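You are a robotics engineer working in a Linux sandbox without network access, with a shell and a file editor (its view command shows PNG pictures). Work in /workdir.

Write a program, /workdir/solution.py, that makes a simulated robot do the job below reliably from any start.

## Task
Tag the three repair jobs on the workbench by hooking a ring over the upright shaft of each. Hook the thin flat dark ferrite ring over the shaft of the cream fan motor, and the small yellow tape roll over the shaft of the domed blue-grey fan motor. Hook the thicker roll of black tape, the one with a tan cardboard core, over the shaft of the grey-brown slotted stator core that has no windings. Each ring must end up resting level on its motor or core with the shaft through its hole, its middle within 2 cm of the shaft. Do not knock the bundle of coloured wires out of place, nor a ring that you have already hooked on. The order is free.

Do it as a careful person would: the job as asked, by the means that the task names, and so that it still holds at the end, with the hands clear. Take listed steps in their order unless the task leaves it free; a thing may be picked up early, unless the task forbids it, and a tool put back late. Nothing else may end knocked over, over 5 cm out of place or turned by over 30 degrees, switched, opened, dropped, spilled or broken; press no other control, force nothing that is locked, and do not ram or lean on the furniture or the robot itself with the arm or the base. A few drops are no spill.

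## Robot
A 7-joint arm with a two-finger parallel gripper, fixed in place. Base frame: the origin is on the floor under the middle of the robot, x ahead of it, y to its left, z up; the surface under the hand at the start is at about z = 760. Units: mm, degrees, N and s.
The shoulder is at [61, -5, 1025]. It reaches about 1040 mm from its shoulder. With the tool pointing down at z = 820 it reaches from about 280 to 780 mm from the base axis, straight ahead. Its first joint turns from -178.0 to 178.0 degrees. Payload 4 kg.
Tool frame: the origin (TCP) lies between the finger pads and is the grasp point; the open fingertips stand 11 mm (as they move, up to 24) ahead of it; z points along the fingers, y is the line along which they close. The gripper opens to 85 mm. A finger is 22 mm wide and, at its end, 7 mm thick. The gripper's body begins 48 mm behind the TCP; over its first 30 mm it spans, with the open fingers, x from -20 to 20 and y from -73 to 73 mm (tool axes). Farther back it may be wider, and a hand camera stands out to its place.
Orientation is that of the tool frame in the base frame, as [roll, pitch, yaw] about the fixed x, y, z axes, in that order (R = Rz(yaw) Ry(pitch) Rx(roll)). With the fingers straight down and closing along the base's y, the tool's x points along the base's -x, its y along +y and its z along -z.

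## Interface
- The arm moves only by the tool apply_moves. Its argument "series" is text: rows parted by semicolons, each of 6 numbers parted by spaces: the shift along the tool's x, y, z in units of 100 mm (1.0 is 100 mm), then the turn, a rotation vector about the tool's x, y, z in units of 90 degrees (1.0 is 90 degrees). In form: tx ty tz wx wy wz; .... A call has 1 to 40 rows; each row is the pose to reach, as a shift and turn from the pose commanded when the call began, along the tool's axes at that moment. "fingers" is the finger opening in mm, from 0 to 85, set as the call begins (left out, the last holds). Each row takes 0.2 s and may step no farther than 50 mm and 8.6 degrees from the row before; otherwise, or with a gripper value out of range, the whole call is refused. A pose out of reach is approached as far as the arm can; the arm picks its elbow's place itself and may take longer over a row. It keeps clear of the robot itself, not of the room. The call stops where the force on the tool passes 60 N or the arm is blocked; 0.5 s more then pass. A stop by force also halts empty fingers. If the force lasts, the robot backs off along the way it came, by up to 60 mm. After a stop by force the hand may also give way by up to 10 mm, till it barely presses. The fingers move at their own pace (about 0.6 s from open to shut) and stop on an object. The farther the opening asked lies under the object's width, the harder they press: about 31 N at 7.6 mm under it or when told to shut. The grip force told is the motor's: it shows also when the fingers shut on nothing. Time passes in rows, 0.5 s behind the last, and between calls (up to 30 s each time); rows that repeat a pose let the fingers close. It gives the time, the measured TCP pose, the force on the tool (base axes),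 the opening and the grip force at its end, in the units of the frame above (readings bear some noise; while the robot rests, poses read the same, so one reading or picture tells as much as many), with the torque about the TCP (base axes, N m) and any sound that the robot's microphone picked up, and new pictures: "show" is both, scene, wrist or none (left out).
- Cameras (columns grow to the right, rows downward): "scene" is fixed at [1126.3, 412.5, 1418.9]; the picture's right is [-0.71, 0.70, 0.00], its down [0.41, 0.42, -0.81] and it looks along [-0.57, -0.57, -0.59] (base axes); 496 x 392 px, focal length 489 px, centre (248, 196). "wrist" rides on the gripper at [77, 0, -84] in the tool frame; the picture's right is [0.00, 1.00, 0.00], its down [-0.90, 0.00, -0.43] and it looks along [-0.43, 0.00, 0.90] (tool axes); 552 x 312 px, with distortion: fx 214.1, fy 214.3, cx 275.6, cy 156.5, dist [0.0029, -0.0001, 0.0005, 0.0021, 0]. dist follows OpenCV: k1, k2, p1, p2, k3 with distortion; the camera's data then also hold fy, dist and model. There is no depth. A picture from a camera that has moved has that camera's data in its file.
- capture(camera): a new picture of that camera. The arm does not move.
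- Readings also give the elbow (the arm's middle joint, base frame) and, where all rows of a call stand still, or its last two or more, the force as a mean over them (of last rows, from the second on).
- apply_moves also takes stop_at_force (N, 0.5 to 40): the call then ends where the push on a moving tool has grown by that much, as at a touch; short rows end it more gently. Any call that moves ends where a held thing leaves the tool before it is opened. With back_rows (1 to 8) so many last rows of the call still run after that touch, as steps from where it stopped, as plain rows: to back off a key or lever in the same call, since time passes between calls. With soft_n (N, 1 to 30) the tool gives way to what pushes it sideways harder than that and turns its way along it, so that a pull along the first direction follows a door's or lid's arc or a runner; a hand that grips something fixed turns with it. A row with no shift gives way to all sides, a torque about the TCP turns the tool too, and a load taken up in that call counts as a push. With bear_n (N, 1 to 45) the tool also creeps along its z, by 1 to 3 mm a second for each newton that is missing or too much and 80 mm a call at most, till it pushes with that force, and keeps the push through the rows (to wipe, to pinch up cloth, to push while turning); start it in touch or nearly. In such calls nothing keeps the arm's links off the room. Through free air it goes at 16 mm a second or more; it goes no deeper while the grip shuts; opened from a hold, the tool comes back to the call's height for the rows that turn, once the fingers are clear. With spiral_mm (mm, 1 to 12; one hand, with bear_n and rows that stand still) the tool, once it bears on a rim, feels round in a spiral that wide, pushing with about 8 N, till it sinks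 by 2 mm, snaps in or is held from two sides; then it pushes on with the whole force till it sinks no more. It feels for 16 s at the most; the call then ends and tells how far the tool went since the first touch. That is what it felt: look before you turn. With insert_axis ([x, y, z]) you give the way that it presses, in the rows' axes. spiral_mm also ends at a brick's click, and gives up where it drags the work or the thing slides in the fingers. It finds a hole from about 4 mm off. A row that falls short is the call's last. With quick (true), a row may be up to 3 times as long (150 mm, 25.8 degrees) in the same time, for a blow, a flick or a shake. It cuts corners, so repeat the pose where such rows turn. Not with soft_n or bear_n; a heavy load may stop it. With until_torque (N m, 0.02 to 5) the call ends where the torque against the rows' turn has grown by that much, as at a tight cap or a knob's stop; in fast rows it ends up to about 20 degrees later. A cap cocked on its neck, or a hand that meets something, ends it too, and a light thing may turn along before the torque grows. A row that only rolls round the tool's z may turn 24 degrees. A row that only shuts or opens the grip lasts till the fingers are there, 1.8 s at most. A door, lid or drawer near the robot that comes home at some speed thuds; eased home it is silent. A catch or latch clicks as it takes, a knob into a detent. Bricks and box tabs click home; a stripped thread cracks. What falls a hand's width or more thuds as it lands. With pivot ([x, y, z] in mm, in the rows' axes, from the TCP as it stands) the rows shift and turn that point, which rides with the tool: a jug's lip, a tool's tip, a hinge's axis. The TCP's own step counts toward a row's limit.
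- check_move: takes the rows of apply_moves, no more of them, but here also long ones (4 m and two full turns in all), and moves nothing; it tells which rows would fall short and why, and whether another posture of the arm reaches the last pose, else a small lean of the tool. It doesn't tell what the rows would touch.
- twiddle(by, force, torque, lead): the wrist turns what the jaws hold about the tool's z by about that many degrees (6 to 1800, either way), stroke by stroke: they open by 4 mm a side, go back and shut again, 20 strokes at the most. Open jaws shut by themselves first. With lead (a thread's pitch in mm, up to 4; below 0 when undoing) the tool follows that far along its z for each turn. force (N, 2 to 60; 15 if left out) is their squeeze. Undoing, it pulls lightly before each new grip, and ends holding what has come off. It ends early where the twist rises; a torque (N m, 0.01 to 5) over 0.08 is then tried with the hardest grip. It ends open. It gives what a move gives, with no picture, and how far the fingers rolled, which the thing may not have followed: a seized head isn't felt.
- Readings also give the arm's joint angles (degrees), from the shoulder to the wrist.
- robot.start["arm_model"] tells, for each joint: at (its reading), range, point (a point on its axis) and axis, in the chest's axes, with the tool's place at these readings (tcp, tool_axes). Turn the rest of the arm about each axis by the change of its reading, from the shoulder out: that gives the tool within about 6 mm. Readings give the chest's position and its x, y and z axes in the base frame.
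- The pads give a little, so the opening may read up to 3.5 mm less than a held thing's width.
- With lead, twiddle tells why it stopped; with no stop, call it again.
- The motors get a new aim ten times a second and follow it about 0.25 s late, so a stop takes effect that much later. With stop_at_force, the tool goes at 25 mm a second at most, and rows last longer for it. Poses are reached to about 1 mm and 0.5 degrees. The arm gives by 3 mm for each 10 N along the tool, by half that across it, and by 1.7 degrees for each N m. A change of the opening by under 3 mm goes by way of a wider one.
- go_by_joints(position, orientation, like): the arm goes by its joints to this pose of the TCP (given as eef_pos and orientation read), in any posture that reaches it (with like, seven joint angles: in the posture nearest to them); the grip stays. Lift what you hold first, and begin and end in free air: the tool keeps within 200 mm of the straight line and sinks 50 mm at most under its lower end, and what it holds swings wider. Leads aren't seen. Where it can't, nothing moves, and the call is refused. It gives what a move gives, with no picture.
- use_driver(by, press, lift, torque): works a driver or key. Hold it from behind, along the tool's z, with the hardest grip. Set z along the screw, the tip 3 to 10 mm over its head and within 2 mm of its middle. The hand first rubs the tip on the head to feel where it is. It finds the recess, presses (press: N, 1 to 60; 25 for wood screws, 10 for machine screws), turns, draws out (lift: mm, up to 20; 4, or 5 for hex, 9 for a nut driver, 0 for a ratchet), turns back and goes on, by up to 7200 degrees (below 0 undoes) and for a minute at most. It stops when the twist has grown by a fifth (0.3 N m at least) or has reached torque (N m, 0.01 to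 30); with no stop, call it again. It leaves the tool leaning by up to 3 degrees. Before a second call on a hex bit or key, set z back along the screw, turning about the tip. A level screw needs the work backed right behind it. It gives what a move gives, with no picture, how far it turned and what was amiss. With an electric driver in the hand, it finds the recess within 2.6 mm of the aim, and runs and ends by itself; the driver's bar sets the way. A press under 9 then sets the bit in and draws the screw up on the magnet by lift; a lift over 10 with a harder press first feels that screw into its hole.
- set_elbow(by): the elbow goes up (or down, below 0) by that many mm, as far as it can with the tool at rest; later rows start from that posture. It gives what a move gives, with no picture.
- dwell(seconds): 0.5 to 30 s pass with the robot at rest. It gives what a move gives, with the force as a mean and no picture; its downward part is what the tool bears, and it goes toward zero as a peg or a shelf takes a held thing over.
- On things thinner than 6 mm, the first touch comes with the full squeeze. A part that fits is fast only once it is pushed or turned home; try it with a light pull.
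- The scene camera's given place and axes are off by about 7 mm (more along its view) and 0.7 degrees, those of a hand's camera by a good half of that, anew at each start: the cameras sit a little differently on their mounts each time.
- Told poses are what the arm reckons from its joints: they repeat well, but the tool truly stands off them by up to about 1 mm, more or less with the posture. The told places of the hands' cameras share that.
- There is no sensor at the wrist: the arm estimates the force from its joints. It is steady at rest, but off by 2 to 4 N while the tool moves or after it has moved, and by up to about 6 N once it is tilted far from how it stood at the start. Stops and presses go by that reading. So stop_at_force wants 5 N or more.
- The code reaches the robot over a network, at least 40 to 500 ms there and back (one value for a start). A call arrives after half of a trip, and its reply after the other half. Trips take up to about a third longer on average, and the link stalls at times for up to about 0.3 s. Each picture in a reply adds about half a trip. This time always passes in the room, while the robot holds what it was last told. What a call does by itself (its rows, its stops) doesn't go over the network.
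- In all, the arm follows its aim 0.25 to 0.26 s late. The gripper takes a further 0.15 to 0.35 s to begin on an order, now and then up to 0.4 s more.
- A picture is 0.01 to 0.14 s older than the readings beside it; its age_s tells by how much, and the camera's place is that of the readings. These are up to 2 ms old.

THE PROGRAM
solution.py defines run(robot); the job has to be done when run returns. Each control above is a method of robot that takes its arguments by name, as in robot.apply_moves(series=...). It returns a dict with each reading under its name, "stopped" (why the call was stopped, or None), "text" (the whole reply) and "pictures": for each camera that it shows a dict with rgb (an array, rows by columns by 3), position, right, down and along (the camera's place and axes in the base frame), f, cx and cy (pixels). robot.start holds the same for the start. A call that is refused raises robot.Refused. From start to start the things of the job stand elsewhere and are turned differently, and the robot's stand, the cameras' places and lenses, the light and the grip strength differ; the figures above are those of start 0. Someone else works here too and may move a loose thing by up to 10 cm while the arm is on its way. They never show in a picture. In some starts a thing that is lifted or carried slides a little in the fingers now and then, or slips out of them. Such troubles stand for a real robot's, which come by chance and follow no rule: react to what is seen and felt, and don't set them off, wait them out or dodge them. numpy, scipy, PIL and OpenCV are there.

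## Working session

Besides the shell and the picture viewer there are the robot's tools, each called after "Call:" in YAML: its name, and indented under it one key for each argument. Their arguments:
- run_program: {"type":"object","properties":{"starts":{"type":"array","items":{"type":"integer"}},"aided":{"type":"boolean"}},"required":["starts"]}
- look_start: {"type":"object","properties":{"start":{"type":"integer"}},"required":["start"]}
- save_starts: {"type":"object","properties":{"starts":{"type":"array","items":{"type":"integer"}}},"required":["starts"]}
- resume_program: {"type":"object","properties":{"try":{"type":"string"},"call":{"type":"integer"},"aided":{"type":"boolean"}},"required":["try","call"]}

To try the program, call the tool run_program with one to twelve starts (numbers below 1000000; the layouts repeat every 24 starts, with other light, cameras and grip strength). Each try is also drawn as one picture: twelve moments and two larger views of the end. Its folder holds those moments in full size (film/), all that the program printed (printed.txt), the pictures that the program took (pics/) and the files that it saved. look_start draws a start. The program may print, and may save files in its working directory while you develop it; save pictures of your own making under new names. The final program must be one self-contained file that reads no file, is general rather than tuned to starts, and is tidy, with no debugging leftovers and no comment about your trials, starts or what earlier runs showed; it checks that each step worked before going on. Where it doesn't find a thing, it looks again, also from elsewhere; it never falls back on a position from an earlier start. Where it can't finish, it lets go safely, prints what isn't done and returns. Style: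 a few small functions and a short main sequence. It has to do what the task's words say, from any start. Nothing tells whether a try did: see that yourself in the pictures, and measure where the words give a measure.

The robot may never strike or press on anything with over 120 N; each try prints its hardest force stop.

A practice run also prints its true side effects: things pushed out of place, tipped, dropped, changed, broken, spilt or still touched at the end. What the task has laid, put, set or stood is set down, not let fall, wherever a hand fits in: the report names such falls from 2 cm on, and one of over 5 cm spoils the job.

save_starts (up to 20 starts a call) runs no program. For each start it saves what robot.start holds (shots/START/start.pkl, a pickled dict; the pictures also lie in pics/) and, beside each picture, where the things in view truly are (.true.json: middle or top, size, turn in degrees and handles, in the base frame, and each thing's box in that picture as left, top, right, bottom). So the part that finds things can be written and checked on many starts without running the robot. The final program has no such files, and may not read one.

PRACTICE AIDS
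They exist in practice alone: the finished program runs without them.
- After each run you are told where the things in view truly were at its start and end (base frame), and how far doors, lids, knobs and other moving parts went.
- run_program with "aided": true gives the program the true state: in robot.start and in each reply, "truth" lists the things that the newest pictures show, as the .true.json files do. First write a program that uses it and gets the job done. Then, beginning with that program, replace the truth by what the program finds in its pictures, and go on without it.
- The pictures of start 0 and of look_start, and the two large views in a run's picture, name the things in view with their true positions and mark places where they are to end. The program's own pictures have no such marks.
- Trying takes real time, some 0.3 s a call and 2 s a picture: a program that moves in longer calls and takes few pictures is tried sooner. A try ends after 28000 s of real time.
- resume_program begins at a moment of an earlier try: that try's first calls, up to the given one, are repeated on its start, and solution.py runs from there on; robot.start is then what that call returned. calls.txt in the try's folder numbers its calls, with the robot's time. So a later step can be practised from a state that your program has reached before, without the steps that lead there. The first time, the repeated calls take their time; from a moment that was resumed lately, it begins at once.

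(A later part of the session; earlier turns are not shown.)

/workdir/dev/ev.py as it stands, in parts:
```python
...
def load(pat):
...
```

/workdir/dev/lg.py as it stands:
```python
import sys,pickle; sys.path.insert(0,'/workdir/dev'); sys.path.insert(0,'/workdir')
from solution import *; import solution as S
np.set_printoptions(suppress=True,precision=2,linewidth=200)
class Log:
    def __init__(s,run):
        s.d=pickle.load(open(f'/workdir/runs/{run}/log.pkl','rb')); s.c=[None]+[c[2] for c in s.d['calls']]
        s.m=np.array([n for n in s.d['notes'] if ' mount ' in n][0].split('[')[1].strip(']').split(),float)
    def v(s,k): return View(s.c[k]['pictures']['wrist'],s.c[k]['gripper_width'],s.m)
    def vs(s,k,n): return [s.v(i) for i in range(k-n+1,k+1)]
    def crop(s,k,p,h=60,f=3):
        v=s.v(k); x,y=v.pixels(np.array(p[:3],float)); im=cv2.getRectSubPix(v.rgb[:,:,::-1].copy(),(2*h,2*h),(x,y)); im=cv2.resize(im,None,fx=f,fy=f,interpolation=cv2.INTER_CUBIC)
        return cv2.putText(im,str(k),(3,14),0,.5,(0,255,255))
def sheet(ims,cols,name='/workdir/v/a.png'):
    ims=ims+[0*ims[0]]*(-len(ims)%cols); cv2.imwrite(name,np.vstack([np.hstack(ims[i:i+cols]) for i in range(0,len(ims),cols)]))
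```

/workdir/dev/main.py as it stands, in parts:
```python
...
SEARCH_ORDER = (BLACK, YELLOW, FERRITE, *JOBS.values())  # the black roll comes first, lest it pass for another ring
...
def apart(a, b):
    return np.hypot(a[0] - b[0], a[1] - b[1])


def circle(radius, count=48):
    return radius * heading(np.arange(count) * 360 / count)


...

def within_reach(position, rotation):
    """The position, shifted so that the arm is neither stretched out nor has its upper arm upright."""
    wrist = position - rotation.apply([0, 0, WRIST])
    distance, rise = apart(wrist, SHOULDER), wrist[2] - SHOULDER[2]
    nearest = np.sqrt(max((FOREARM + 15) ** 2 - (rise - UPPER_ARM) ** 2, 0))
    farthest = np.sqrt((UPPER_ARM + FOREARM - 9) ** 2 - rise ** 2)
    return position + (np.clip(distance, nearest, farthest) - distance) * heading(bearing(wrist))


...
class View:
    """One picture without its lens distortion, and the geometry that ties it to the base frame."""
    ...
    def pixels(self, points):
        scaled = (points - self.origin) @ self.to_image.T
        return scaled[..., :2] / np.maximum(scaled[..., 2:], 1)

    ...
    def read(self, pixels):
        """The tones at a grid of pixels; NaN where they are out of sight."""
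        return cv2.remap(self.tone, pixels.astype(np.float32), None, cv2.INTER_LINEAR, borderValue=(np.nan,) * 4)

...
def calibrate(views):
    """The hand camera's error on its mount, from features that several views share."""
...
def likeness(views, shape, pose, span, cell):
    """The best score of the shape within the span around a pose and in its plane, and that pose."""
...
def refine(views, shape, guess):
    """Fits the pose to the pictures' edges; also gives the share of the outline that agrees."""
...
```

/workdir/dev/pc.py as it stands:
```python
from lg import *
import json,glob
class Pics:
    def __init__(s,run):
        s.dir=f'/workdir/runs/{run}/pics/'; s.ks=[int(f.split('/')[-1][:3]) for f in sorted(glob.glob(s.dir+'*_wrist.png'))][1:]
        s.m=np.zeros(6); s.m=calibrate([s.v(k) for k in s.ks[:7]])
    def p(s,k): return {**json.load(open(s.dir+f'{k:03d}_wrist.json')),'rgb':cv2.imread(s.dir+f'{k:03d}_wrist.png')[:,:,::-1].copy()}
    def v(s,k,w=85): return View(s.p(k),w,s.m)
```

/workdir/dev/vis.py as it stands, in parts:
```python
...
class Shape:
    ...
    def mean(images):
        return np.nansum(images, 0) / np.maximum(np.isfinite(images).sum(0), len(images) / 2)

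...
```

View /workdir/runs/025_start56/film.png

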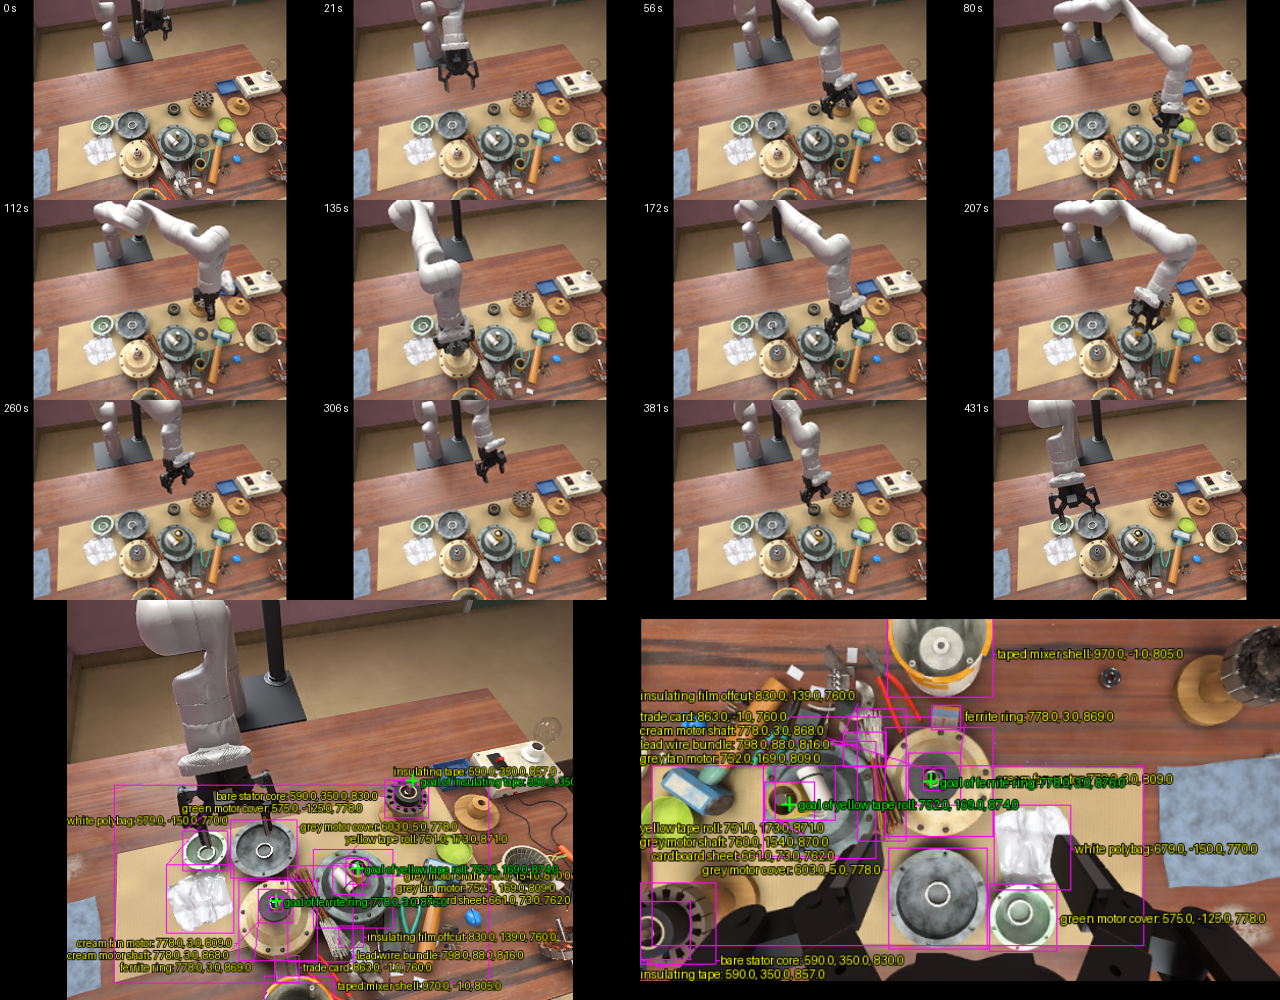

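```bash
cd /workdir; cat dev/build.sh; for s in 56 58; do cat runs/025_start$s/printed.txt; done; grep -n "def likeness" -A32 dev/main.py | head -50; grep -n "def match" -A10 dev/main.py; ls dev
```

```text
#!/bin/sh
cd /workdir
if [ "$1" = final ]; then grep -v '# DEV$' dev/main.py > solution.py
elif [ "$1" = drop ]; then cat dev/main.py dev/debug.py dev/drop.py > solution.py; echo "_DROP = $2; _MORE = $3" >> solution.py
else cat dev/main.py dev/debug.py > solution.py; fi
python3 -c "import ast;ast.parse(open('solution.py').read())" && wc -l solution.py
Setback: stopped in row 10: the held thing left the tool; the commanded pose is now the measured one
Setback: stopped in row 9: the held thing left the tool; the commanded pose is now the measured one
Setback: stopped in row 2: the held thing left the tool; the commanded pose is now the measured one
Setback: stopped in row 1: the held thing left the tool; the commanded pose is now the measured one
239:def likeness(views, shape, pose, span, cell):
240-    """The best score of the shape within the span around a pose and in its plane, and that pose."""
241-    axes, rim = sloped(pose[3:]).as_matrix().T, int(shape.radius / cell) + 4
242-    half = int(span / cell) + rim
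243-    across, corner = cell * axes[:2].T, pose[:3] - half * cell * (axes[0] + axes[1])
244-    x, y = np.meshgrid(*[np.arange(-rim, rim + 1) * cell] * 2)
245-
246-    def around(images, radius, waves=0):
247-        mean = np.nansum(images, 0) / np.maximum(np.isfinite(images).sum(0), len(images) / 2)
248-        band = np.exp(-0.5 * ((np.hypot(x, y) - radius) / (0.7 * cell)) ** 2)
249-        return signal.correlate(mean, band / band.sum() * np.exp(1j * waves * np.arctan2(y, x)), "valid", "fft")
250-
251-    flats = {rise: [view.warp(np.c_[across, corner + rise * axes[2] - view.origin], (2 * half + 1,) * 2)
252-                    for view in views] for rise in {rise for _, rise, _ in shape.circles}}
253-    grains = {rise: [grain(flat) for flat in flats[rise]] for rise in flats}
254-    edges = [around(grains[rise], radius, 2).real for radius, rise, _ in shape.circles]
255-    if shape.slots:
256-        edges.append(around(np.abs(grains[0]), shape.slots).real ** 2)
257-    colours = [around([colour_match(flat, colour) for flat in flats[0]], radius).real for radius, colour in shape.bands]
258-    score = np.prod([np.prod(np.maximum(cues, 0), 0) ** (1 / len(cues)) for cues in (edges, colours)], 0)
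259-    row, column = np.unravel_index(score.argmax(), score.shape)
260-    return score[row, column], np.r_[corner + across @ (column + rim, row + rim), pose[3:]]
261-
262-
263-def outline(view, shape, pose):
264-    """Pixels along the shape's edges as this view would see them, and the edges' normals."""
265-    outward, axis = sloped(pose[3:]).apply(circle(1)), sloped(pose[3:]).apply(UP)
266-    points = []
267-    for radius, rise, wall in shape.circles:
268-        rim = pose[:3] + radius * outward + rise * axis
269-        wall_shows = wall * ((view.origin - rim) * outward).sum(1, keepdims=True) > 0
270-        points.append(rim - abs(wall) * wall_shows * axis)
271-    pixels = view.pixels(np.array(points))
306:def match(views, shape, planes, span, others=()):
307-    """The (share, pose) of the shape's best likeness in any of these planes, away from other things."""
308-    guesses = [likeness(views, shape, plane, span, 2.0) for plane in planes]
309-    score, guess = max((guess for guess in guesses if all(apart(guess[1], other) > 35 for other in others)),
310-                       key=itemgetter(0), default=(0, None))
311-    fit = refine(views, shape, guess) if score > FAINT else (0, None)  # DEV
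312-    if score > FAINT: note("find", shape.name, score, *fit)  # DEV
313-    return fit  # DEV
314-    return refine(views, shape, guess) if score > FAINT else (0, None)
315-
316-
base.py
build.sh
c004.npy
cal.py
clr.py
collect_old.py
data.py
debug.py
drop.py
ev.py
final_v15.py
final_v16.py
gv.py
hm.py
lean.py
lg.py
main.py
main_v12.py
main_v13.py
main_v14.py
main_v15.py
main_v16.py
mont.py
n.sh
pc.py
pr.sh
rp.py
rz.py
s.sh
t1.py
t10.py
t11.py
t12.py
t13.py
t14.py
t15.py
t16.py
t17.py
t18.py
t19.py
t2.py
t20.py
t21.py
t22.py
t23.py
t3.py
t4.py
t5.py
t55.py
t6.py
t7.py
t8.py
t9.py
vis.py
```

```bash
cd /workdir; python3 - <<'E'
p='dev/main.py'; s=open(p).read()
s=s.replace('''def likeness(views, shape, pose, span, cell):
    """The best score of the shape within the span around a pose and in its plane, and that pose."""
''','''def likeness(views, shape, pose, span, cell, others=()):
    """The shape's best (score, pose) within the span around a pose and in its plane, away from other things."""
''')
s=s.replace('''    row, column = np.unravel_index(score.argmax(), score.shape)
    return score[row, column], np.r_[corner + across @ (column + rim, row + rim), pose[3:]]
''','''    spots = corner + (np.indices(score.shape).T.reshape(-1, 2) + rim) @ across.T
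    score = score.ravel() * np.all([apart(spots.T, other) > 35 for other in others], 0)
    return score.max(), np.r_[spots[score.argmax()], pose[3:]]
''')
s=s.replace('''    guesses = [likeness(views, shape, plane, span, 2.0) for plane in planes]
    score, guess = max((guess for guess in guesses if all(apart(guess[1], other) > 35 for other in others)),
                       key=itemgetter(0), default=(0, None))
''','''    score, guess = max((likeness(views, shape, plane, span, 2.0, others) for plane in planes), key=itemgetter(0))
''')
open(p,'w').write(s)
E
mkdir -p /tmp/new; grep -v '# DEV$' dev/main.py > /tmp/new/sol17.py; diff /tmp/new/sol17.py solution.py
cd dev; cat > t56.py <<'E'
import sys,glob,json,cv2,time
sys.path.insert(0,'/tmp/new'); sys.path.insert(0,'/workdir')
import numpy as np, sol17 as N, solution as O
from multiprocessing import Pool
np.set_printoptions(suppress=True,precision=1,linewidth=200)
def one(run):
    d=f'/workdir/runs/{run}/pics/'; ks=[int(f.split('/')[-1][:3]) for f in sorted(glob.glob(d+'*_wrist.png'))][1:8]
    ps=[{**json.load(open(d+f'{k:03d}_wrist.json')),'rgb':cv2.imread(d+f'{k:03d}_wrist.png')[:,:,::-1].copy()} for k in ks]
    out=run
    vs=[N.View(p,85) for p in ps]; N.calibrate(vs)
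    c=np.r_[720,150.,0]; pl={}
    for sh in N.SEARCH_ORDER[:3]:
        near=np.r_[c[:2],N.BENCH+sh.height,0,0]
        g=[N.likeness(vs,sh,near+np.r_[r*N.UP,0,0],350,2.0,list(pl.values())) for r in (0,9)]
        sc,gs=max(g,key=lambda a:a[0]); sh_,pose=N.refine(vs,sh,gs)
        raw=max(N.likeness(vs,sh,near+np.r_[r*N.UP,0,0],350,2.0)[0] for r in (0,9))
        pl[sh]=pose
        # runner-up
        g2=[N.likeness(vs,sh,near+np.r_[r*N.UP,0,0],350,2.0,list(pl.values())) for r in (0,9)]
        sc2,gs2=max(g2,key=lambda a:a[0]); s2,p2=N.refine(vs,sh,gs2)
        out+=f' | {sh.name[:3]} {sc:.2f}({raw:.2f}) {sh_:.2f} {pose[:3]} next {sc2:.2f} {s2:.2f}'
    return out
if __name__=='__main__':
    runs=sorted(r.split('/')[-1] for r in glob.glob('/workdir/runs/02[45]_*'))
    with Pool(4) as p:
        for o in p.imap(one,runs): print(o,flush=True)
E
nproc; time python3 t56.py
```

```text
239,240c239,240
< def likeness(views, shape, pose, span, cell, others=()):
<     """The shape's best (score, pose) within the span around a pose and in its plane, away from other things."""
---
> def likeness(views, shape, pose, span, cell):
>     """The best score of the shape within the span around a pose and in its plane, and that pose."""
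259,261c259,260
<     spots = corner + (np.indices(score.shape).T.reshape(-1, 2) + rim) @ across.T
<     score = score.ravel() * np.all([apart(spots.T, other) > 35 for other in others], 0)
<     return score.max(), np.r_[spots[score.argmax()], pose[3:]]
---
>     row, column = np.unravel_index(score.argmax(), score.shape)
>     return score[row, column], np.r_[corner + across @ (column + rim, row + rim), pose[3:]]
309c308,310
<     score, guess = max((likeness(views, shape, plane, span, 2.0, others) for plane in planes), key=itemgetter(0))
---
>     guesses = [likeness(views, shape, plane, span, 2.0) for plane in planes]
>     score, guess = max((guess for guess in guesses if all(apart(guess[1], other) > 35 for other in others)),
>                        key=itemgetter(0), default=(0, None))
2
024_start40 | bla 0.72(0.72) 0.99 [611.3 -27.6 781.9] next 0.11 0.33 | yel 0.70(0.70) 1.00 [909.9 -14.1 802.4] next 0.09 0.22 | fer 0.60(0.60) 0.92 [804.9  40.6 770.3] next 0.14 0.58
024_start41 | bla 0.14(0.14) 0.43 [ 863.7 -165.9  792.2] next 0.11 0.28 | yel 0.08(0.72) 0.27 [772.7  38.6 788.7] next 0.07 0.22 | fer 0.58(0.58) 0.88 [ 754.5 -109.   769.2] next 0.06 0.35
024_start42 | bla 0.71(0.71) 0.99 [ 570.5 -158.6  781.8] next 0.11 0.46 | yel 0.71(0.71) 1.00 [ 859.6 -163.8  802.3] next 0.09 0.29 | fer 0.57(0.57) 0.88 [ 754.3 -109.3  770.2] next 0.06 0.30
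024_start43 | bla 0.69(0.69) 0.98 [598.5 131.7 781.6] next 0.11 0.29 | yel 0.70(0.70) 0.99 [860.6 236.4 801.9] next 0.08 0.23 | fer 0.53(0.53) 0.89 [755.4 291.2 769.5] next 0.18 0.45
024_start44 | bla 0.73(0.73) 0.99 [ 599.6 -173.5  781.3] next 0.12 0.32 | yel 0.70(0.70) 0.99 [ 860.1 -163.7  802.1] next 0.10 0.22 | fer 0.59(0.59) 0.93 [ 755.2 -109.1  769.7] next 0.06 0.38
024_start45 | bla 0.70(0.70) 0.99 [ 616.4 -181.7  781.6] next 0.11 0.53 | yel 0.64(0.64) 1.00 [ 860.9 -165.4  803.3] next 0.08 0.33 | fer 0.57(0.57) 0.92 [ 756.2 -110.6  770.6] next 0.05 0.49
024_start46 | bla 0.68(0.68) 0.99 [556.1 194.8 782.1] next 0.10 0.52 | yel 0.63(0.63) 0.99 [861.4 236.5 804. ] next 0.08 0.28 | fer 0.60(0.60) 0.94 [756.6 291.  771.7] next 0.13 0.54
024_start47 | bla 0.68(0.68) 0.99 [595.1 204.9 782. ] next 0.13 0.67 | yel 0.72(0.72) 1.00 [860.  285.9 801.9] next 0.09 0.28 | fer 0.58(0.58) 0.89 [754.8 340.5 769.8] next 0.18 0.43
024_start48 | bla 0.48(0.48) 0.99 [650.1 -85.7 782.1] next 0.11 0.34 | yel 0.46(0.46) 1.00 [909.9 -12.8 802.5] next 0.13 0.23 | fer 0.38(0.38) 0.94 [804.7  41.8 770.6] next 0.08 0.37
024_start49 | bla 0.12(0.12) 0.48 [ 864.2 -166.4  795. ] next 0.11 0.29 | yel 0.09(0.68) 0.29 [774.4  35.8 791.3] next 0.07 0.23 | fer 0.59(0.59) 0.92 [ 755.9 -110.7  771.1] next 0.06 0.43
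024_start50 | bla 0.60(0.60) 0.94 [ 595.6 -168.5  781.1] next 0.12 0.54 | yel 0.71(0.71) 1.00 [ 860.1 -163.9  801.9] next 0.09 0.25 | fer 0.58(0.58) 0.93 [ 755.2 -109.1  769.3] next 0.08 0.44
024_start62 | bla 0.00(0.00) 0.00 [ 370. -200.  781.] next 0.00 0.00 | yel 0.00(0.00) 0.00 [ 370. -200.  792.] next 0.00 0.00 | fer 0.00(0.00) 0.00 [ 370. -200.  770.] next 0.00 0.00
025_start51 | bla 0.70(0.70) 0.98 [611.1 167.9 781.3] next 0.11 0.28 | yel 0.72(0.72) 1.00 [859.8 236.6 801.8] next 0.08 0.23 | fer 0.57(0.57) 0.91 [754.8 291.3 769.7] next 0.17 0.51
025_start52 | bla 0.64(0.64) 0.97 [ 607.7 -123.6  782. ] next 0.11 0.53 | yel 0.70(0.70) 1.00 [910.3 -12.6 801.8] next 0.11 0.32 | fer 0.58(0.58) 0.93 [805.2  41.9 769.1] next 0.14 0.60
025_start53 | bla 0.71(0.71) 1.00 [599.8 233.7 782.1] next 0.11 0.53 | yel 0.70(0.70) 0.99 [859.8 235.3 802.2] next 0.07 0.26 | fer 0.58(0.58) 0.92 [754.6 290.  770.1] next 0.16 0.50
025_start54 | bla 0.70(0.70) 0.99 [618.8 -26.9 781.3] next 0.13 0.50 | yel 0.71(0.71) 0.99 [909.8 -14.4 801.3] next 0.08 0.39 | fer 0.59(0.59) 0.92 [804.7  40.4 768.9] next 0.14 0.61
025_start55 | bla 0.33(0.33) 1.00 [587.5 246.7 781.7] next 0.12 0.52 | yel 0.37(0.37) 1.00 [859.5 235.3 801.9] next 0.12 0.30 | fer 0.25(0.28) 0.89 [754.3 290.  769.8] next 0.10 0.64
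025_start56 | bla 0.65(0.65) 0.96 [568.3 219.6 781.9] next 0.12 0.67 | yel 0.68(0.68) 1.00 [860.1 236.9 802.8] next 0.10 0.26 | fer 0.54(0.54) 0.90 [754.9 291.3 770.4] next 0.17 0.43
025_start57 | bla 0.72(0.72) 1.00 [589.9 238.7 781.3] next 0.11 0.31 | yel 0.73(0.73) 1.00 [859.9 236.2 801.7] next 0.08 0.29 | fer 0.56(0.56) 0.88 [754.7 290.8 769.7] next 0.18 0.44
025_start58 | bla 0.54(0.54) 0.92 [ 588.3 -201.   780.5] next 0.13 0.50 | yel 0.67(0.67) 1.00 [ 859.  -163.6  800.4] next 0.08 0.36 | fer 0.53(0.53) 0.90 [ 753.9 -108.9  768.5] next 0.09 0.36
025_start59 | bla 0.11(0.11) 0.32 [ 744.9 -118.5  777.4] next 0.11 0.50 | yel 0.70(0.70) 1.00 [ 860.2 -164.6  801.9] next 0.08 0.29 | fer 0.06(0.58) 0.35 [ 769.  -185.5  770.8] next 0.06 0.34
025_start60 | bla 0.67(0.67) 1.00 [602.2 242.4 781.9] next 0.15 0.67 | yel 0.66(0.66) 1.00 [859.2 235.2 802.1] next 0.10 0.30 | fer 0.55(0.55) 0.92 [754.  289.9 770. ] next 0.18 0.48
025_start61 | bla 0.59(0.59) 0.99 [563.7 105.1 782. ] next 0.12 0.49 | yel 0.64(0.64) 1.00 [859.5 185.8 801.8] next 0.10 0.33 | fer 0.48(0.48) 0.89 [754.3 240.4 769.8] next 0.13 0.61
025_start63 | bla 0.72(0.72) 0.99 [ 617.3 -171.5  781.5] next 0.11 0.32 | yel 0.72(0.72) 1.00 [ 859.8 -164.1  802.3] next 0.09 0.31 | fer 0.57(0.57) 0.91 [ 755.1 -109.3  769.9] next 0.05 0.34
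real	1m58.690s
user	3m40.123s
sys	0m12.682s
```

```bash
cd /workdir/dev; cat ../runs/024_start62/printed.txt; head -20 ../runs/024_start62/calls.txt; ls ../runs/024_start62/pics | head -30 | tr '\n' ' '; cat > t57.py <<'E'
from pc import *
ims=[]
for run in ('024_start62','025_start55','024_start48','025_start57'):
    d=f'/workdir/runs/{run}/pics/'; fs=sorted(glob.glob(d+'*_wrist.png'))[1:8]
    for f in (fs[0],fs[5]):
        im=cv2.imread(f); print(f,json.load(open(f[:-3]+'json'))['position'],np.log(im+20.).mean((0,1)))
        ims.append(cv2.putText(im,run,(3,14),0,.5,(0,255,255)))
sheet(ims,2)
E
python3 t57.py
```

```text
Setback: stopped in row 8: the held thing left the tool; the commanded pose is now the measured one
Setback: stopped in row 8: the held thing left the tool; the commanded pose is now the measured one
1 6.1 s go_by_joints
2 8.4 s apply_moves
3 11.5 s apply_moves
4 15.3 s apply_moves
5 18.2 s apply_moves
6 22.1 s apply_moves
7 25.5 s apply_moves
8 27.7 s apply_moves
9 35.6 s apply_moves
10 37.5 s apply_moves
11 39.6 s apply_moves
12 41.6 s apply_moves
13 43.6 s apply_moves
14 53.0 s apply_moves
15 54.9 s apply_moves
16 56.9 s apply_moves
17 58.8 s apply_moves
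18 61.0 s apply_moves
19 71.2 s apply_moves
20 73.3 s apply_moves
000_scene.json 000_scene.png 000_wrist.json 000_wrist.png 003_wrist.json 003_wrist.png 004_wrist.json 004_wrist.png 006_wrist.json 006_wrist.png 007_wrist.json 007_wrist.png 009_wrist.json 009_wrist.png 010_wrist.json 010_wrist.png 012_wrist.json 012_wrist.png 013_wrist.json 013_wrist.png 015_wrist.json 015_wrist.png 016_wrist.json 016_wrist.png 017_wrist.json 017_wrist.png 019_wrist.json 019_wrist.png 020_wrist.json 020_wrist.png /workdir/runs/024_start62/pics/003_wrist.png [165.3, -713.5, 1157.9] [4.72 4.89 5.04]
/workdir/runs/024_start62/pics/010_wrist.png [171.3, -754.6, 1090.9] [4.8  4.95 5.07]
/workdir/runs/025_start55/pics/003_wrist.png [733.9, 163.7, 1159.5] [4.64 4.75 4.81]
/workdir/runs/025_start55/pics/010_wrist.png [801.4, 180.3, 1091.1] [4.74 4.85 4.89]
/workdir/runs/024_start48/pics/003_wrist.png [770.2, -68.1, 1159.1] [4.48 4.7  4.96]
/workdir/runs/024_start48/pics/010_wrist.png [819.5, -73.8, 1091.1] [4.53 4.73 4.95]
/workdir/runs/025_start57/pics/003_wrist.png [708.7, 144.9, 1158.4] [4.74 4.9  5.08]
/workdir/runs/025_start57/pics/010_wrist.png [782.5, 162.2, 1090.7] [4.79 4.95 5.1 ]
```

View /workdir/v/a.png

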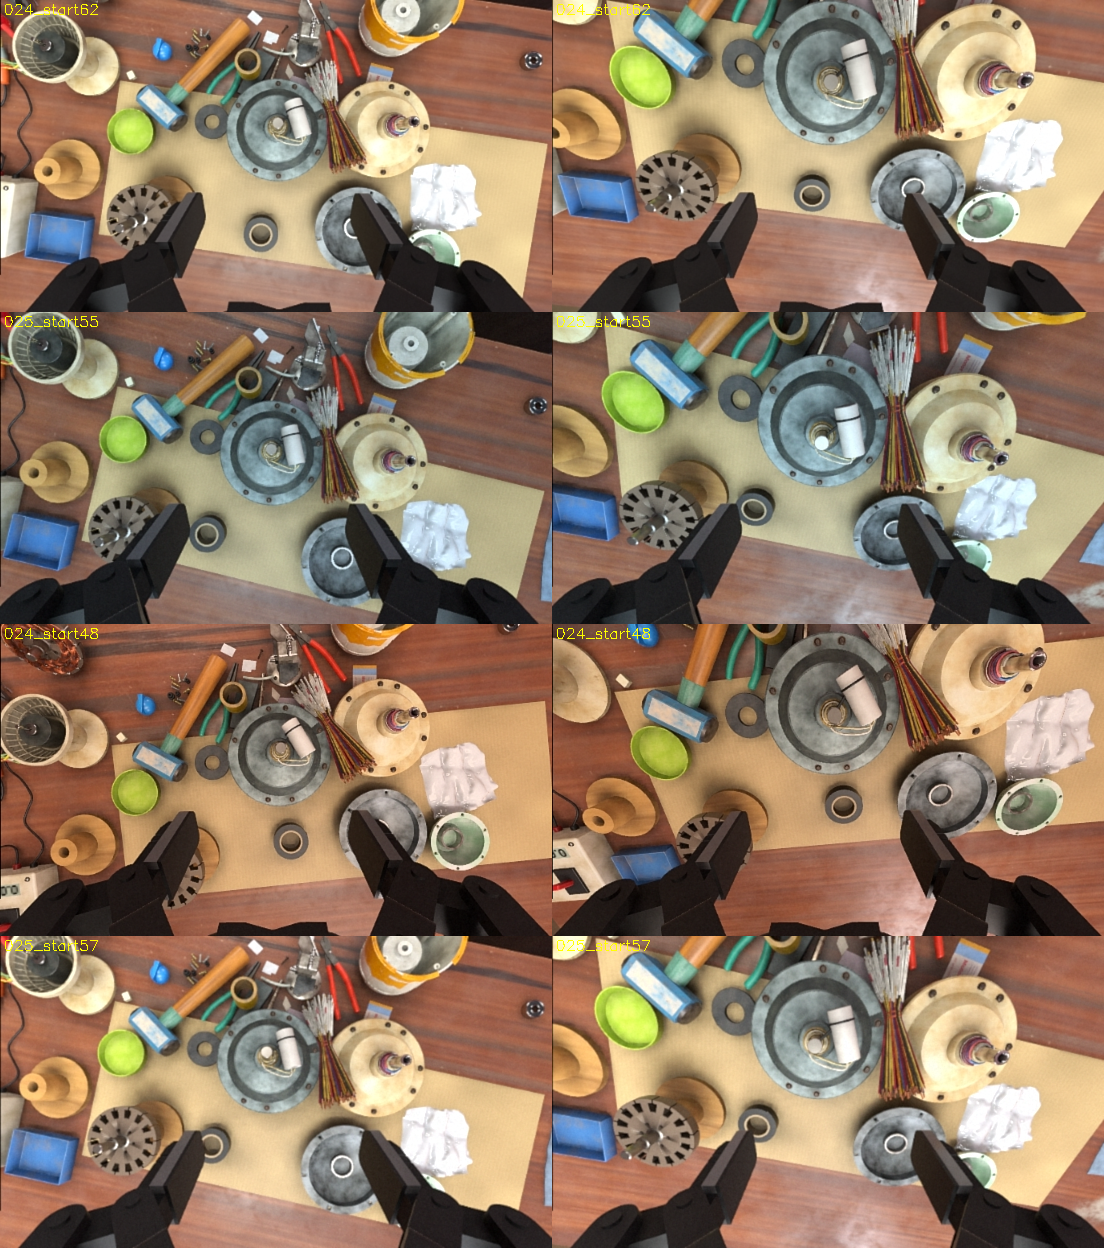

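```bash
cd /workdir/dev; cat > t58.py <<'E'
import sys,glob,json,cv2,time,pickle,os
sys.path.insert(0,'/tmp/new'); sys.path.insert(0,'/workdir')
import numpy as np, sol17 as N
from multiprocessing import Pool
np.set_printoptions(suppress=True,precision=2,linewidth=220)
def load(run):
    d=f'/workdir/runs/{run}/pics/'; fs=sorted(glob.glob(d+'*_wrist.png'))[1:8]
    ps=[{**json.load(open(f[:-3]+'json')),'rgb':cv2.imread(f)[:,:,::-1].copy()} for f in fs]
    sc={**json.load(open(d+'000_scene.json')),'rgb':cv2.imread(d+'000_scene.png')[:,:,::-1].copy()}
    return ps,sc
def chroma(t): return np.array([t[1],t[0]-t[1],t[1]-t[2]])
def one(run):
  try:
    ps,sc=load(run)
    if len(ps)<7: return None
    vs=[N.View(p,85) for p in ps]; N.calibrate(vs)
    v=vs[0]; c=v.origin+v.told[:,2]*(N.BENCH-v.origin[2])/v.told[2,2]
    pl={}; res={}
    for sh in N.SEARCH_ORDER:
        near=np.r_[c[:2],N.BENCH+sh.height,0,0]
        oth=[] if sh.shaft else list(pl.values())
        sc_,gs=max([N.likeness(vs,sh,near+np.r_[r*N.UP,0,0],350,2.0,oth) for r in ((0,) if sh.shaft else (0,9))],key=lambda a:a[0]); s,pose=N.refine(vs,sh,gs)
        if s>0.7 or sh.shaft: pl[sh]=pose
        cols=[chroma(np.nanmedian(np.concatenate([v.read(v.pixels(pose[:3]+N.circle(r))[None])[0] for v in vs]),0)) for r,_ in sh.bands]
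        res[sh.name]=(sc_,s,pose,cols)
    mean=chroma(np.mean([np.nanmean(v.tone,(0,1)) for v in vs],0))
    return run,mean,res
  except Exception as e: print(run,e); return None
if __name__=='__main__':
    runs={}
    for r in sorted(glob.glob('/workdir/runs/0*_start*')):
        r=r.split('/')[-1]
        if int(r[:3])>=8 and len(glob.glob(f'/workdir/runs/{r}/pics/*_wrist.png'))>30: runs.setdefault(r.split('start')[1],r)
    out=[]
    with Pool(2) as p:
        for o in p.imap(one,list(runs.values())):
            if o: out.append(o); print(o[0],o[1][1:],' '.join(f'{k[:3]} {v[0]:.2f}/{v[1]:.2f}' for k,v in o[2].items()),flush=True)
    pickle.dump(out,open('/tmp/cast.pkl','wb'))
E
time python3 t58.py
```

```text
008_start0 [0.15 0.19] bla 0.68/1.00 yel 0.68/1.00 fer 0.58/0.94 cre 0.30/0.76 blu 0.51/0.80 sta 0.29/0.89
008_start23 [0.17 0.19] bla 0.69/0.98 yel 0.71/1.00 fer 0.52/0.83 cre 0.31/0.68 blu 0.52/0.78 sta 0.49/0.84
009_start1 [0.17 0.18] bla 0.64/0.99 yel 0.66/1.00 fer 0.59/0.93 cre 0.32/0.77 blu 0.54/0.83 sta 0.29/0.85
009_start14 [0.17 0.18] bla 0.67/0.96 yel 0.66/1.00 fer 0.58/0.92 cre 0.31/0.78 blu 0.53/0.83 sta 0.42/0.90
009_start5 [0.17 0.18] bla 0.70/1.00 yel 0.70/1.00 fer 0.61/0.92 cre 0.30/0.74 blu 0.53/0.81 sta 0.43/0.90
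011_start10 [0.19 0.19] bla 0.72/0.99 yel 0.69/1.00 fer 0.62/0.94 cre 0.29/0.77 blu 0.53/0.83 sta 0.28/0.91
011_start13 [0.19 0.19] bla 0.69/0.98 yel 0.69/0.99 fer 0.58/0.90 cre 0.29/0.72 blu 0.52/0.81 sta 0.40/0.86
011_start16 [0.18 0.21] bla 0.72/0.99 yel 0.66/0.99 fer 0.55/0.92 cre 0.28/0.70 blu 0.51/0.81 sta 0.28/0.87
011_start6 [0.19 0.2 ] bla 0.63/0.93 yel 0.68/0.99 fer 0.55/0.91 cre 0.27/0.66 blu 0.49/0.79 sta 0.29/0.75
011_start7 [0.23 0.22] bla 0.58/0.99 yel 0.61/1.00 fer 0.50/0.93 cre 0.21/0.74 blu 0.39/0.81 sta 0.33/0.88
011_start8 [0.16 0.18] bla 0.69/0.99 yel 0.71/1.00 fer 0.57/0.90 cre 0.30/0.67 blu 0.54/0.79 sta 0.45/0.81
012_start11 [0.14 0.16] bla 0.58/0.99 yel 0.61/1.00 fer 0.53/0.93 cre 0.28/0.76 blu 0.50/0.80 sta 0.26/0.84
012_start12 [0.16 0.18] bla 0.61/0.94 yel 0.72/0.99 fer 0.60/0.92 cre 0.32/0.75 blu 0.53/0.83 sta 0.46/0.90
012_start15 [0.14 0.19] bla 0.70/0.99 yel 0.68/1.00 fer 0.54/0.91 cre 0.29/0.71 blu 0.54/0.80 sta 0.28/0.83
012_start17 [0.18 0.2 ] bla 0.61/0.95 yel 0.72/0.99 fer 0.59/0.94 cre 0.25/0.73 blu 0.50/0.84 sta 0.27/0.88
012_start18 [0.17 0.17] bla 0.73/0.99 yel 0.69/0.99 fer 0.58/0.92 cre 0.30/0.73 blu 0.53/0.81 sta 0.31/0.84
012_start19 [0.13 0.18] bla 0.63/0.99 yel 0.68/1.00 fer 0.49/0.91 cre 0.31/0.71 blu 0.51/0.79 sta 0.43/0.89
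012_start20 [0.17 0.19] bla 0.75/0.99 yel 0.68/0.99 fer 0.60/0.92 cre 0.29/0.73 blu 0.52/0.80 sta 0.30/0.86
012_start21 [0.17 0.17] bla 0.72/1.00 yel 0.68/0.99 fer 0.59/0.91 cre 0.28/0.73 blu 0.51/0.79 sta 0.31/0.89
012_start22 [0.13 0.16] bla 0.62/0.98 yel 0.65/1.00 fer 0.52/0.92 cre 0.32/0.75 blu 0.52/0.82 sta 0.42/0.87
012_start28 [0.17 0.2 ] bla 0.70/0.99 yel 0.74/1.00 fer 0.59/0.91 cre 0.29/0.72 blu 0.51/0.81 sta 0.29/0.83
012_start38 [0.14 0.18] bla 0.63/0.96 yel 0.68/1.00 fer 0.55/0.88 cre 0.30/0.70 blu 0.53/0.81 sta 0.45/0.85
012_start9 [0.17 0.2 ] bla 0.72/0.99 yel 0.69/1.00 fer 0.57/0.88 cre 0.30/0.72 blu 0.53/0.81 sta 0.46/0.89
013_start24 [0.17 0.2 ] bla 0.70/0.98 yel 0.70/1.00 fer 0.56/0.89 cre 0.30/0.69 blu 0.53/0.80 sta 0.29/0.76
013_start25 [0.17 0.19] bla 0.55/0.90 yel 0.71/1.00 fer 0.57/0.92 cre 0.31/0.73 blu 0.51/0.83 sta 0.23/0.73
013_start27 [0.14 0.17] bla 0.66/0.97 yel 0.72/1.00 fer 0.54/0.89 cre 0.33/0.70 blu 0.53/0.81 sta 0.45/0.88
013_start29 [0.15 0.14] bla 0.66/0.99 yel 0.66/1.00 fer 0.54/0.90 cre 0.30/0.69 blu 0.50/0.81 sta 0.42/0.81
013_start30 [0.15 0.16] bla 0.64/0.97 yel 0.67/0.99 fer 0.55/0.90 cre 0.30/0.69 blu 0.52/0.79 sta 0.32/0.82
013_start31 [0.19 0.2 ] bla 0.70/1.00 yel 0.69/1.00 fer 0.59/0.92 cre 0.28/0.72 blu 0.50/0.82 sta 0.44/0.91
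013_start32 [0.14 0.17] bla 0.62/0.96 yel 0.66/1.00 fer 0.53/0.91 cre 0.32/0.76 blu 0.52/0.82 sta 0.41/0.87
013_start33 [0.15 0.17] bla 0.69/1.00 yel 0.68/1.00 fer 0.58/0.92 cre 0.29/0.74 blu 0.50/0.80 sta 0.47/0.91
014_start34 [0.18 0.19] bla 0.71/1.00 yel 0.64/0.99 fer 0.59/0.93 cre 0.21/0.73 blu 0.53/0.81 sta 0.27/0.89
019_start3 [0.17 0.19] bla 0.72/0.99 yel 0.64/1.00 fer 0.59/0.92 cre 0.31/0.76 blu 0.51/0.81 sta 0.44/0.91
024_start40 [0.17 0.18] bla 0.74/0.99 yel 0.68/1.00 fer 0.59/0.92 cre 0.30/0.76 blu 0.52/0.81 sta 0.26/0.88
024_start41 [0.16 0.17] bla 0.65/0.98 yel 0.70/0.99 fer 0.57/0.88 cre 0.26/0.66 blu 0.54/0.81 sta 0.31/0.76
024_start42 [0.19 0.17] bla 0.71/0.99 yel 0.69/1.00 fer 0.56/0.89 cre 0.31/0.73 blu 0.53/0.83 sta 0.25/0.82
024_start43 [0.16 0.18] bla 0.67/0.98 yel 0.73/0.99 fer 0.54/0.88 cre 0.32/0.72 blu 0.52/0.82 sta 0.48/0.88
024_start44 [0.17 0.2 ] bla 0.72/0.99 yel 0.71/1.00 fer 0.58/0.92 cre 0.30/0.72 blu 0.52/0.80 sta 0.32/0.84
024_start45 [0.15 0.17] bla 0.68/0.99 yel 0.65/1.00 fer 0.56/0.91 cre 0.32/0.78 blu 0.53/0.82 sta 0.24/0.87
024_start46 [0.15 0.19] bla 0.69/0.99 yel 0.64/1.00 fer 0.60/0.94 cre 0.30/0.75 blu 0.53/0.79 sta 0.40/0.93
024_start47 [0.18 0.2 ] bla 0.70/0.99 yel 0.72/1.00 fer 0.58/0.89 cre 0.29/0.74 blu 0.49/0.81 sta 0.48/0.89
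024_start48 [0.25 0.23] bla 0.47/0.99 yel 0.48/1.00 fer 0.38/0.94 cre 0.17/0.74 blu 0.29/0.81 sta 0.15/0.86
024_start49 [0.17 0.18] bla 0.69/0.99 yel 0.70/1.00 fer 0.59/0.93 cre 0.27/0.71 blu 0.53/0.81 sta 0.30/0.81
024_start50 [0.18 0.19] bla 0.58/0.94 yel 0.72/1.00 fer 0.59/0.92 cre 0.29/0.76 blu 0.50/0.80 sta 0.26/0.83
024_start62 [0.14 0.17] bla 0.64/0.96 yel 0.70/1.00 fer 0.57/0.92 cre 0.30/0.73 blu 0.53/0.81 sta 0.44/0.88
025_start51 [0.16 0.19] bla 0.70/0.98 yel 0.72/1.00 fer 0.58/0.91 cre 0.30/0.73 blu 0.51/0.81 sta 0.43/0.89
025_start52 [0.16 0.18] bla 0.63/0.98 yel 0.73/1.00 fer 0.59/0.92 cre 0.32/0.74 blu 0.52/0.80 sta 0.29/0.85
025_start53 [0.15 0.17] bla 0.70/1.00 yel 0.71/1.00 fer 0.57/0.92 cre 0.29/0.74 blu 0.52/0.82 sta 0.47/0.90
025_start54 [0.15 0.18] bla 0.71/0.99 yel 0.70/0.99 fer 0.59/0.92 cre 0.29/0.70 blu 0.52/0.81 sta 0.29/0.84
025_start55 [0.06 0.12] bla 0.32/1.00 yel 0.38/1.00 fer 0.25/0.89 cre 0.20/0.73 blu 0.30/0.81 sta 0.24/0.91
025_start56 [0.18 0.2 ] bla 0.62/0.96 yel 0.69/1.00 fer 0.54/0.91 cre 0.30/0.74 blu 0.50/0.81 sta 0.40/0.87
025_start57 [0.17 0.18] bla 0.72/1.00 yel 0.74/1.00 fer 0.56/0.88 cre 0.29/0.70 blu 0.52/0.81 sta 0.49/0.91
025_start58 [0.15 0.16] bla 0.55/0.93 yel 0.65/0.99 fer 0.54/0.90 cre 0.26/0.70 blu 0.50/0.81 sta 0.24/0.74
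025_start59 [0.18 0.19] bla 0.72/1.00 yel 0.70/1.00 fer 0.59/0.92 cre 0.25/0.70 blu 0.52/0.81 sta 0.30/0.85
025_start60 [0.21 0.21] bla 0.65/1.00 yel 0.65/1.00 fer 0.55/0.92 cre 0.25/0.72 blu 0.46/0.81 sta 0.37/0.87
025_start61 [0.12 0.17] bla 0.58/0.99 yel 0.63/1.00 fer 0.48/0.89 cre 0.30/0.73 blu 0.48/0.82 sta 0.36/0.89
025_start63 [0.19 0.2 ] bla 0.71/0.99 yel 0.70/1.00 fer 0.57/0.92 cre 0.30/0.73 blu 0.52/0.81 sta 0.28/0.80
real	3m14.254s
user	6m2.280s
sys	0m16.593s
```

```bash
cd /workdir/dev; cat > t59.py <<'E'
import sys,glob,json,cv2,pickle
sys.path.insert(0,'/tmp/new')
import numpy as np, sol17 as N
np.set_printoptions(suppress=True,precision=3,linewidth=220)
out=pickle.load(open('/tmp/cast.pkl','rb'))
M=np.array([o[1][1:] for o in out]); print('mean',M.mean(0),M.std(0),np.median(M,0))
for sh in N.SEARCH_ORDER:
    for i,(r,c) in enumerate(sh.bands):
        C=np.array([o[2][sh.name][3][i] for o in out])
        D=C[:,1:]-(M-M.mean(0))
        print(sh.name,r,c,'mean',C.mean(0),'std',C.std(0),'balanced std',D.std(0),'max dev',abs(D-D.mean(0)).max(0),'slope',[round(np.polyfit(M[:,j],C[:,1+j],1)[0],2) for j in (0,1)])
def chroma(t): return np.array([t[0]-t[1],t[1]-t[2]])
for run in ('025_start55','025_start57','024_start48','025_start63'):
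    fs=sorted(glob.glob(f'/workdir/runs/{run}/pics/*_wrist.png'))[1:]
    m=np.array([chroma(np.nanmean(N.View({**json.load(open(f[:-3]+'json')),'rgb':cv2.imread(f)[:,:,::-1].copy()},85).tone,(0,1))) for f in fs])
    print(run,m[:7].mean(0),m.mean(0),m.std(0),m.min(0),m.max(0))
S=[]
for f in sorted(glob.glob('/workdir/shots/*/start.pkl')):
    p=pickle.load(open(f,'rb'))['pictures']['scene']; S.append(chroma(np.nanmean(N.View(p).tone,(0,1))))
S=np.array(S); print(len(S),S.mean(0),S.std(0),S.min(0),S.max(0))
E
python3 t59.py
```

```text
mean [0.165 0.183] [0.026 0.017] [0.167 0.184]
black tape roll 26 (-0.3, 0.01, 0.02) mean [-0.211  0.008  0.021] std [0.062 0.026 0.018] balanced std [0.005 0.007] max dev [0.014 0.019] slope [np.float64(0.99), np.float64(0.98)]
black tape roll 18.8 (0.1, 0.1, 0.17) mean [0.253 0.077 0.137] std [0.038 0.023 0.014] balanced std [0.007 0.005] max dev [0.034 0.012] slope [np.float64(0.83), np.float64(0.84)]
yellow tape roll 19 (0.1, 0.16, 0.32) mean [0.223 0.154 0.31 ] std [0.029 0.024 0.014] balanced std [0.005 0.008] max dev [0.014 0.016] slope [np.float64(0.89), np.float64(0.76)]
ferrite ring 18.5 (-0.3, 0.01, 0.02) mean [-0.246 -0.002  0.022] std [0.022 0.026 0.017] balanced std [0.004 0.003] max dev [0.011 0.008] slope [np.float64(0.99), np.float64(0.98)]
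ferrite ring 26 (-0.3, 0.01, 0.02) mean [-0.233 -0.     0.026] std [0.021 0.026 0.017] balanced std [0.004 0.004] max dev [0.008 0.009] slope [np.float64(0.97), np.float64(0.98)]
cream fan motor 70 (0.45, 0.1, 0.23) mean [0.308 0.119 0.247] std [0.022 0.027 0.017] balanced std [0.011 0.009] max dev [0.05  0.028] slope [np.float64(0.94), np.float64(0.9)]
cream fan motor 45 (0.45, 0.1, 0.23) mean [0.369 0.118 0.223] std [0.021 0.028 0.019] balanced std [0.01  0.007] max dev [0.044 0.024] slope [np.float64(0.99), np.float64(1.03)]
blue-grey fan motor 74 (0.1, -0.07, 0.02) mean [ 0.175 -0.074  0.018] std [0.017 0.026 0.017] balanced std [0.004 0.004] max dev [0.012 0.011] slope [np.float64(0.97), np.float64(1.01)]
blue-grey fan motor 45 (0.1, -0.07, 0.02) mean [ 0.216 -0.07   0.022] std [0.025 0.027 0.017] balanced std [0.006 0.005] max dev [0.015 0.014] slope [np.float64(1.01), np.float64(0.98)]
stator core 33 (-0.1, 0.13, 0.13) mean [-0.075  0.126  0.133] std [0.02  0.026 0.018] balanced std [0.005 0.006] max dev [0.013 0.014] slope [np.float64(0.97), np.float64(1.02)]
stator core 47.5 (-0.1, 0.13, 0.13) mean [-0.016  0.133  0.144] std [0.02  0.025 0.018] balanced std [0.005 0.008] max dev [0.017 0.016] slope [np.float64(0.94), np.float64(0.99)]
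025_start55 [0.063 0.124] [0.056 0.125] [0.02  0.017] [-0.002  0.081] [0.119 0.166]
025_start57 [0.171 0.18 ] [0.157 0.185] [0.02  0.018] [0.107 0.139] [0.214 0.238]
024_start48 [0.255 0.23 ] [0.242 0.229] [0.03  0.012] [0.184 0.181] [0.303 0.249]
025_start63 [0.187 0.198] [0.169 0.198] [0.025 0.015] [0.098 0.161] [0.205 0.224]
40 [0.196 0.127] [0.032 0.023] [0.112 0.091] [0.272 0.183]
```

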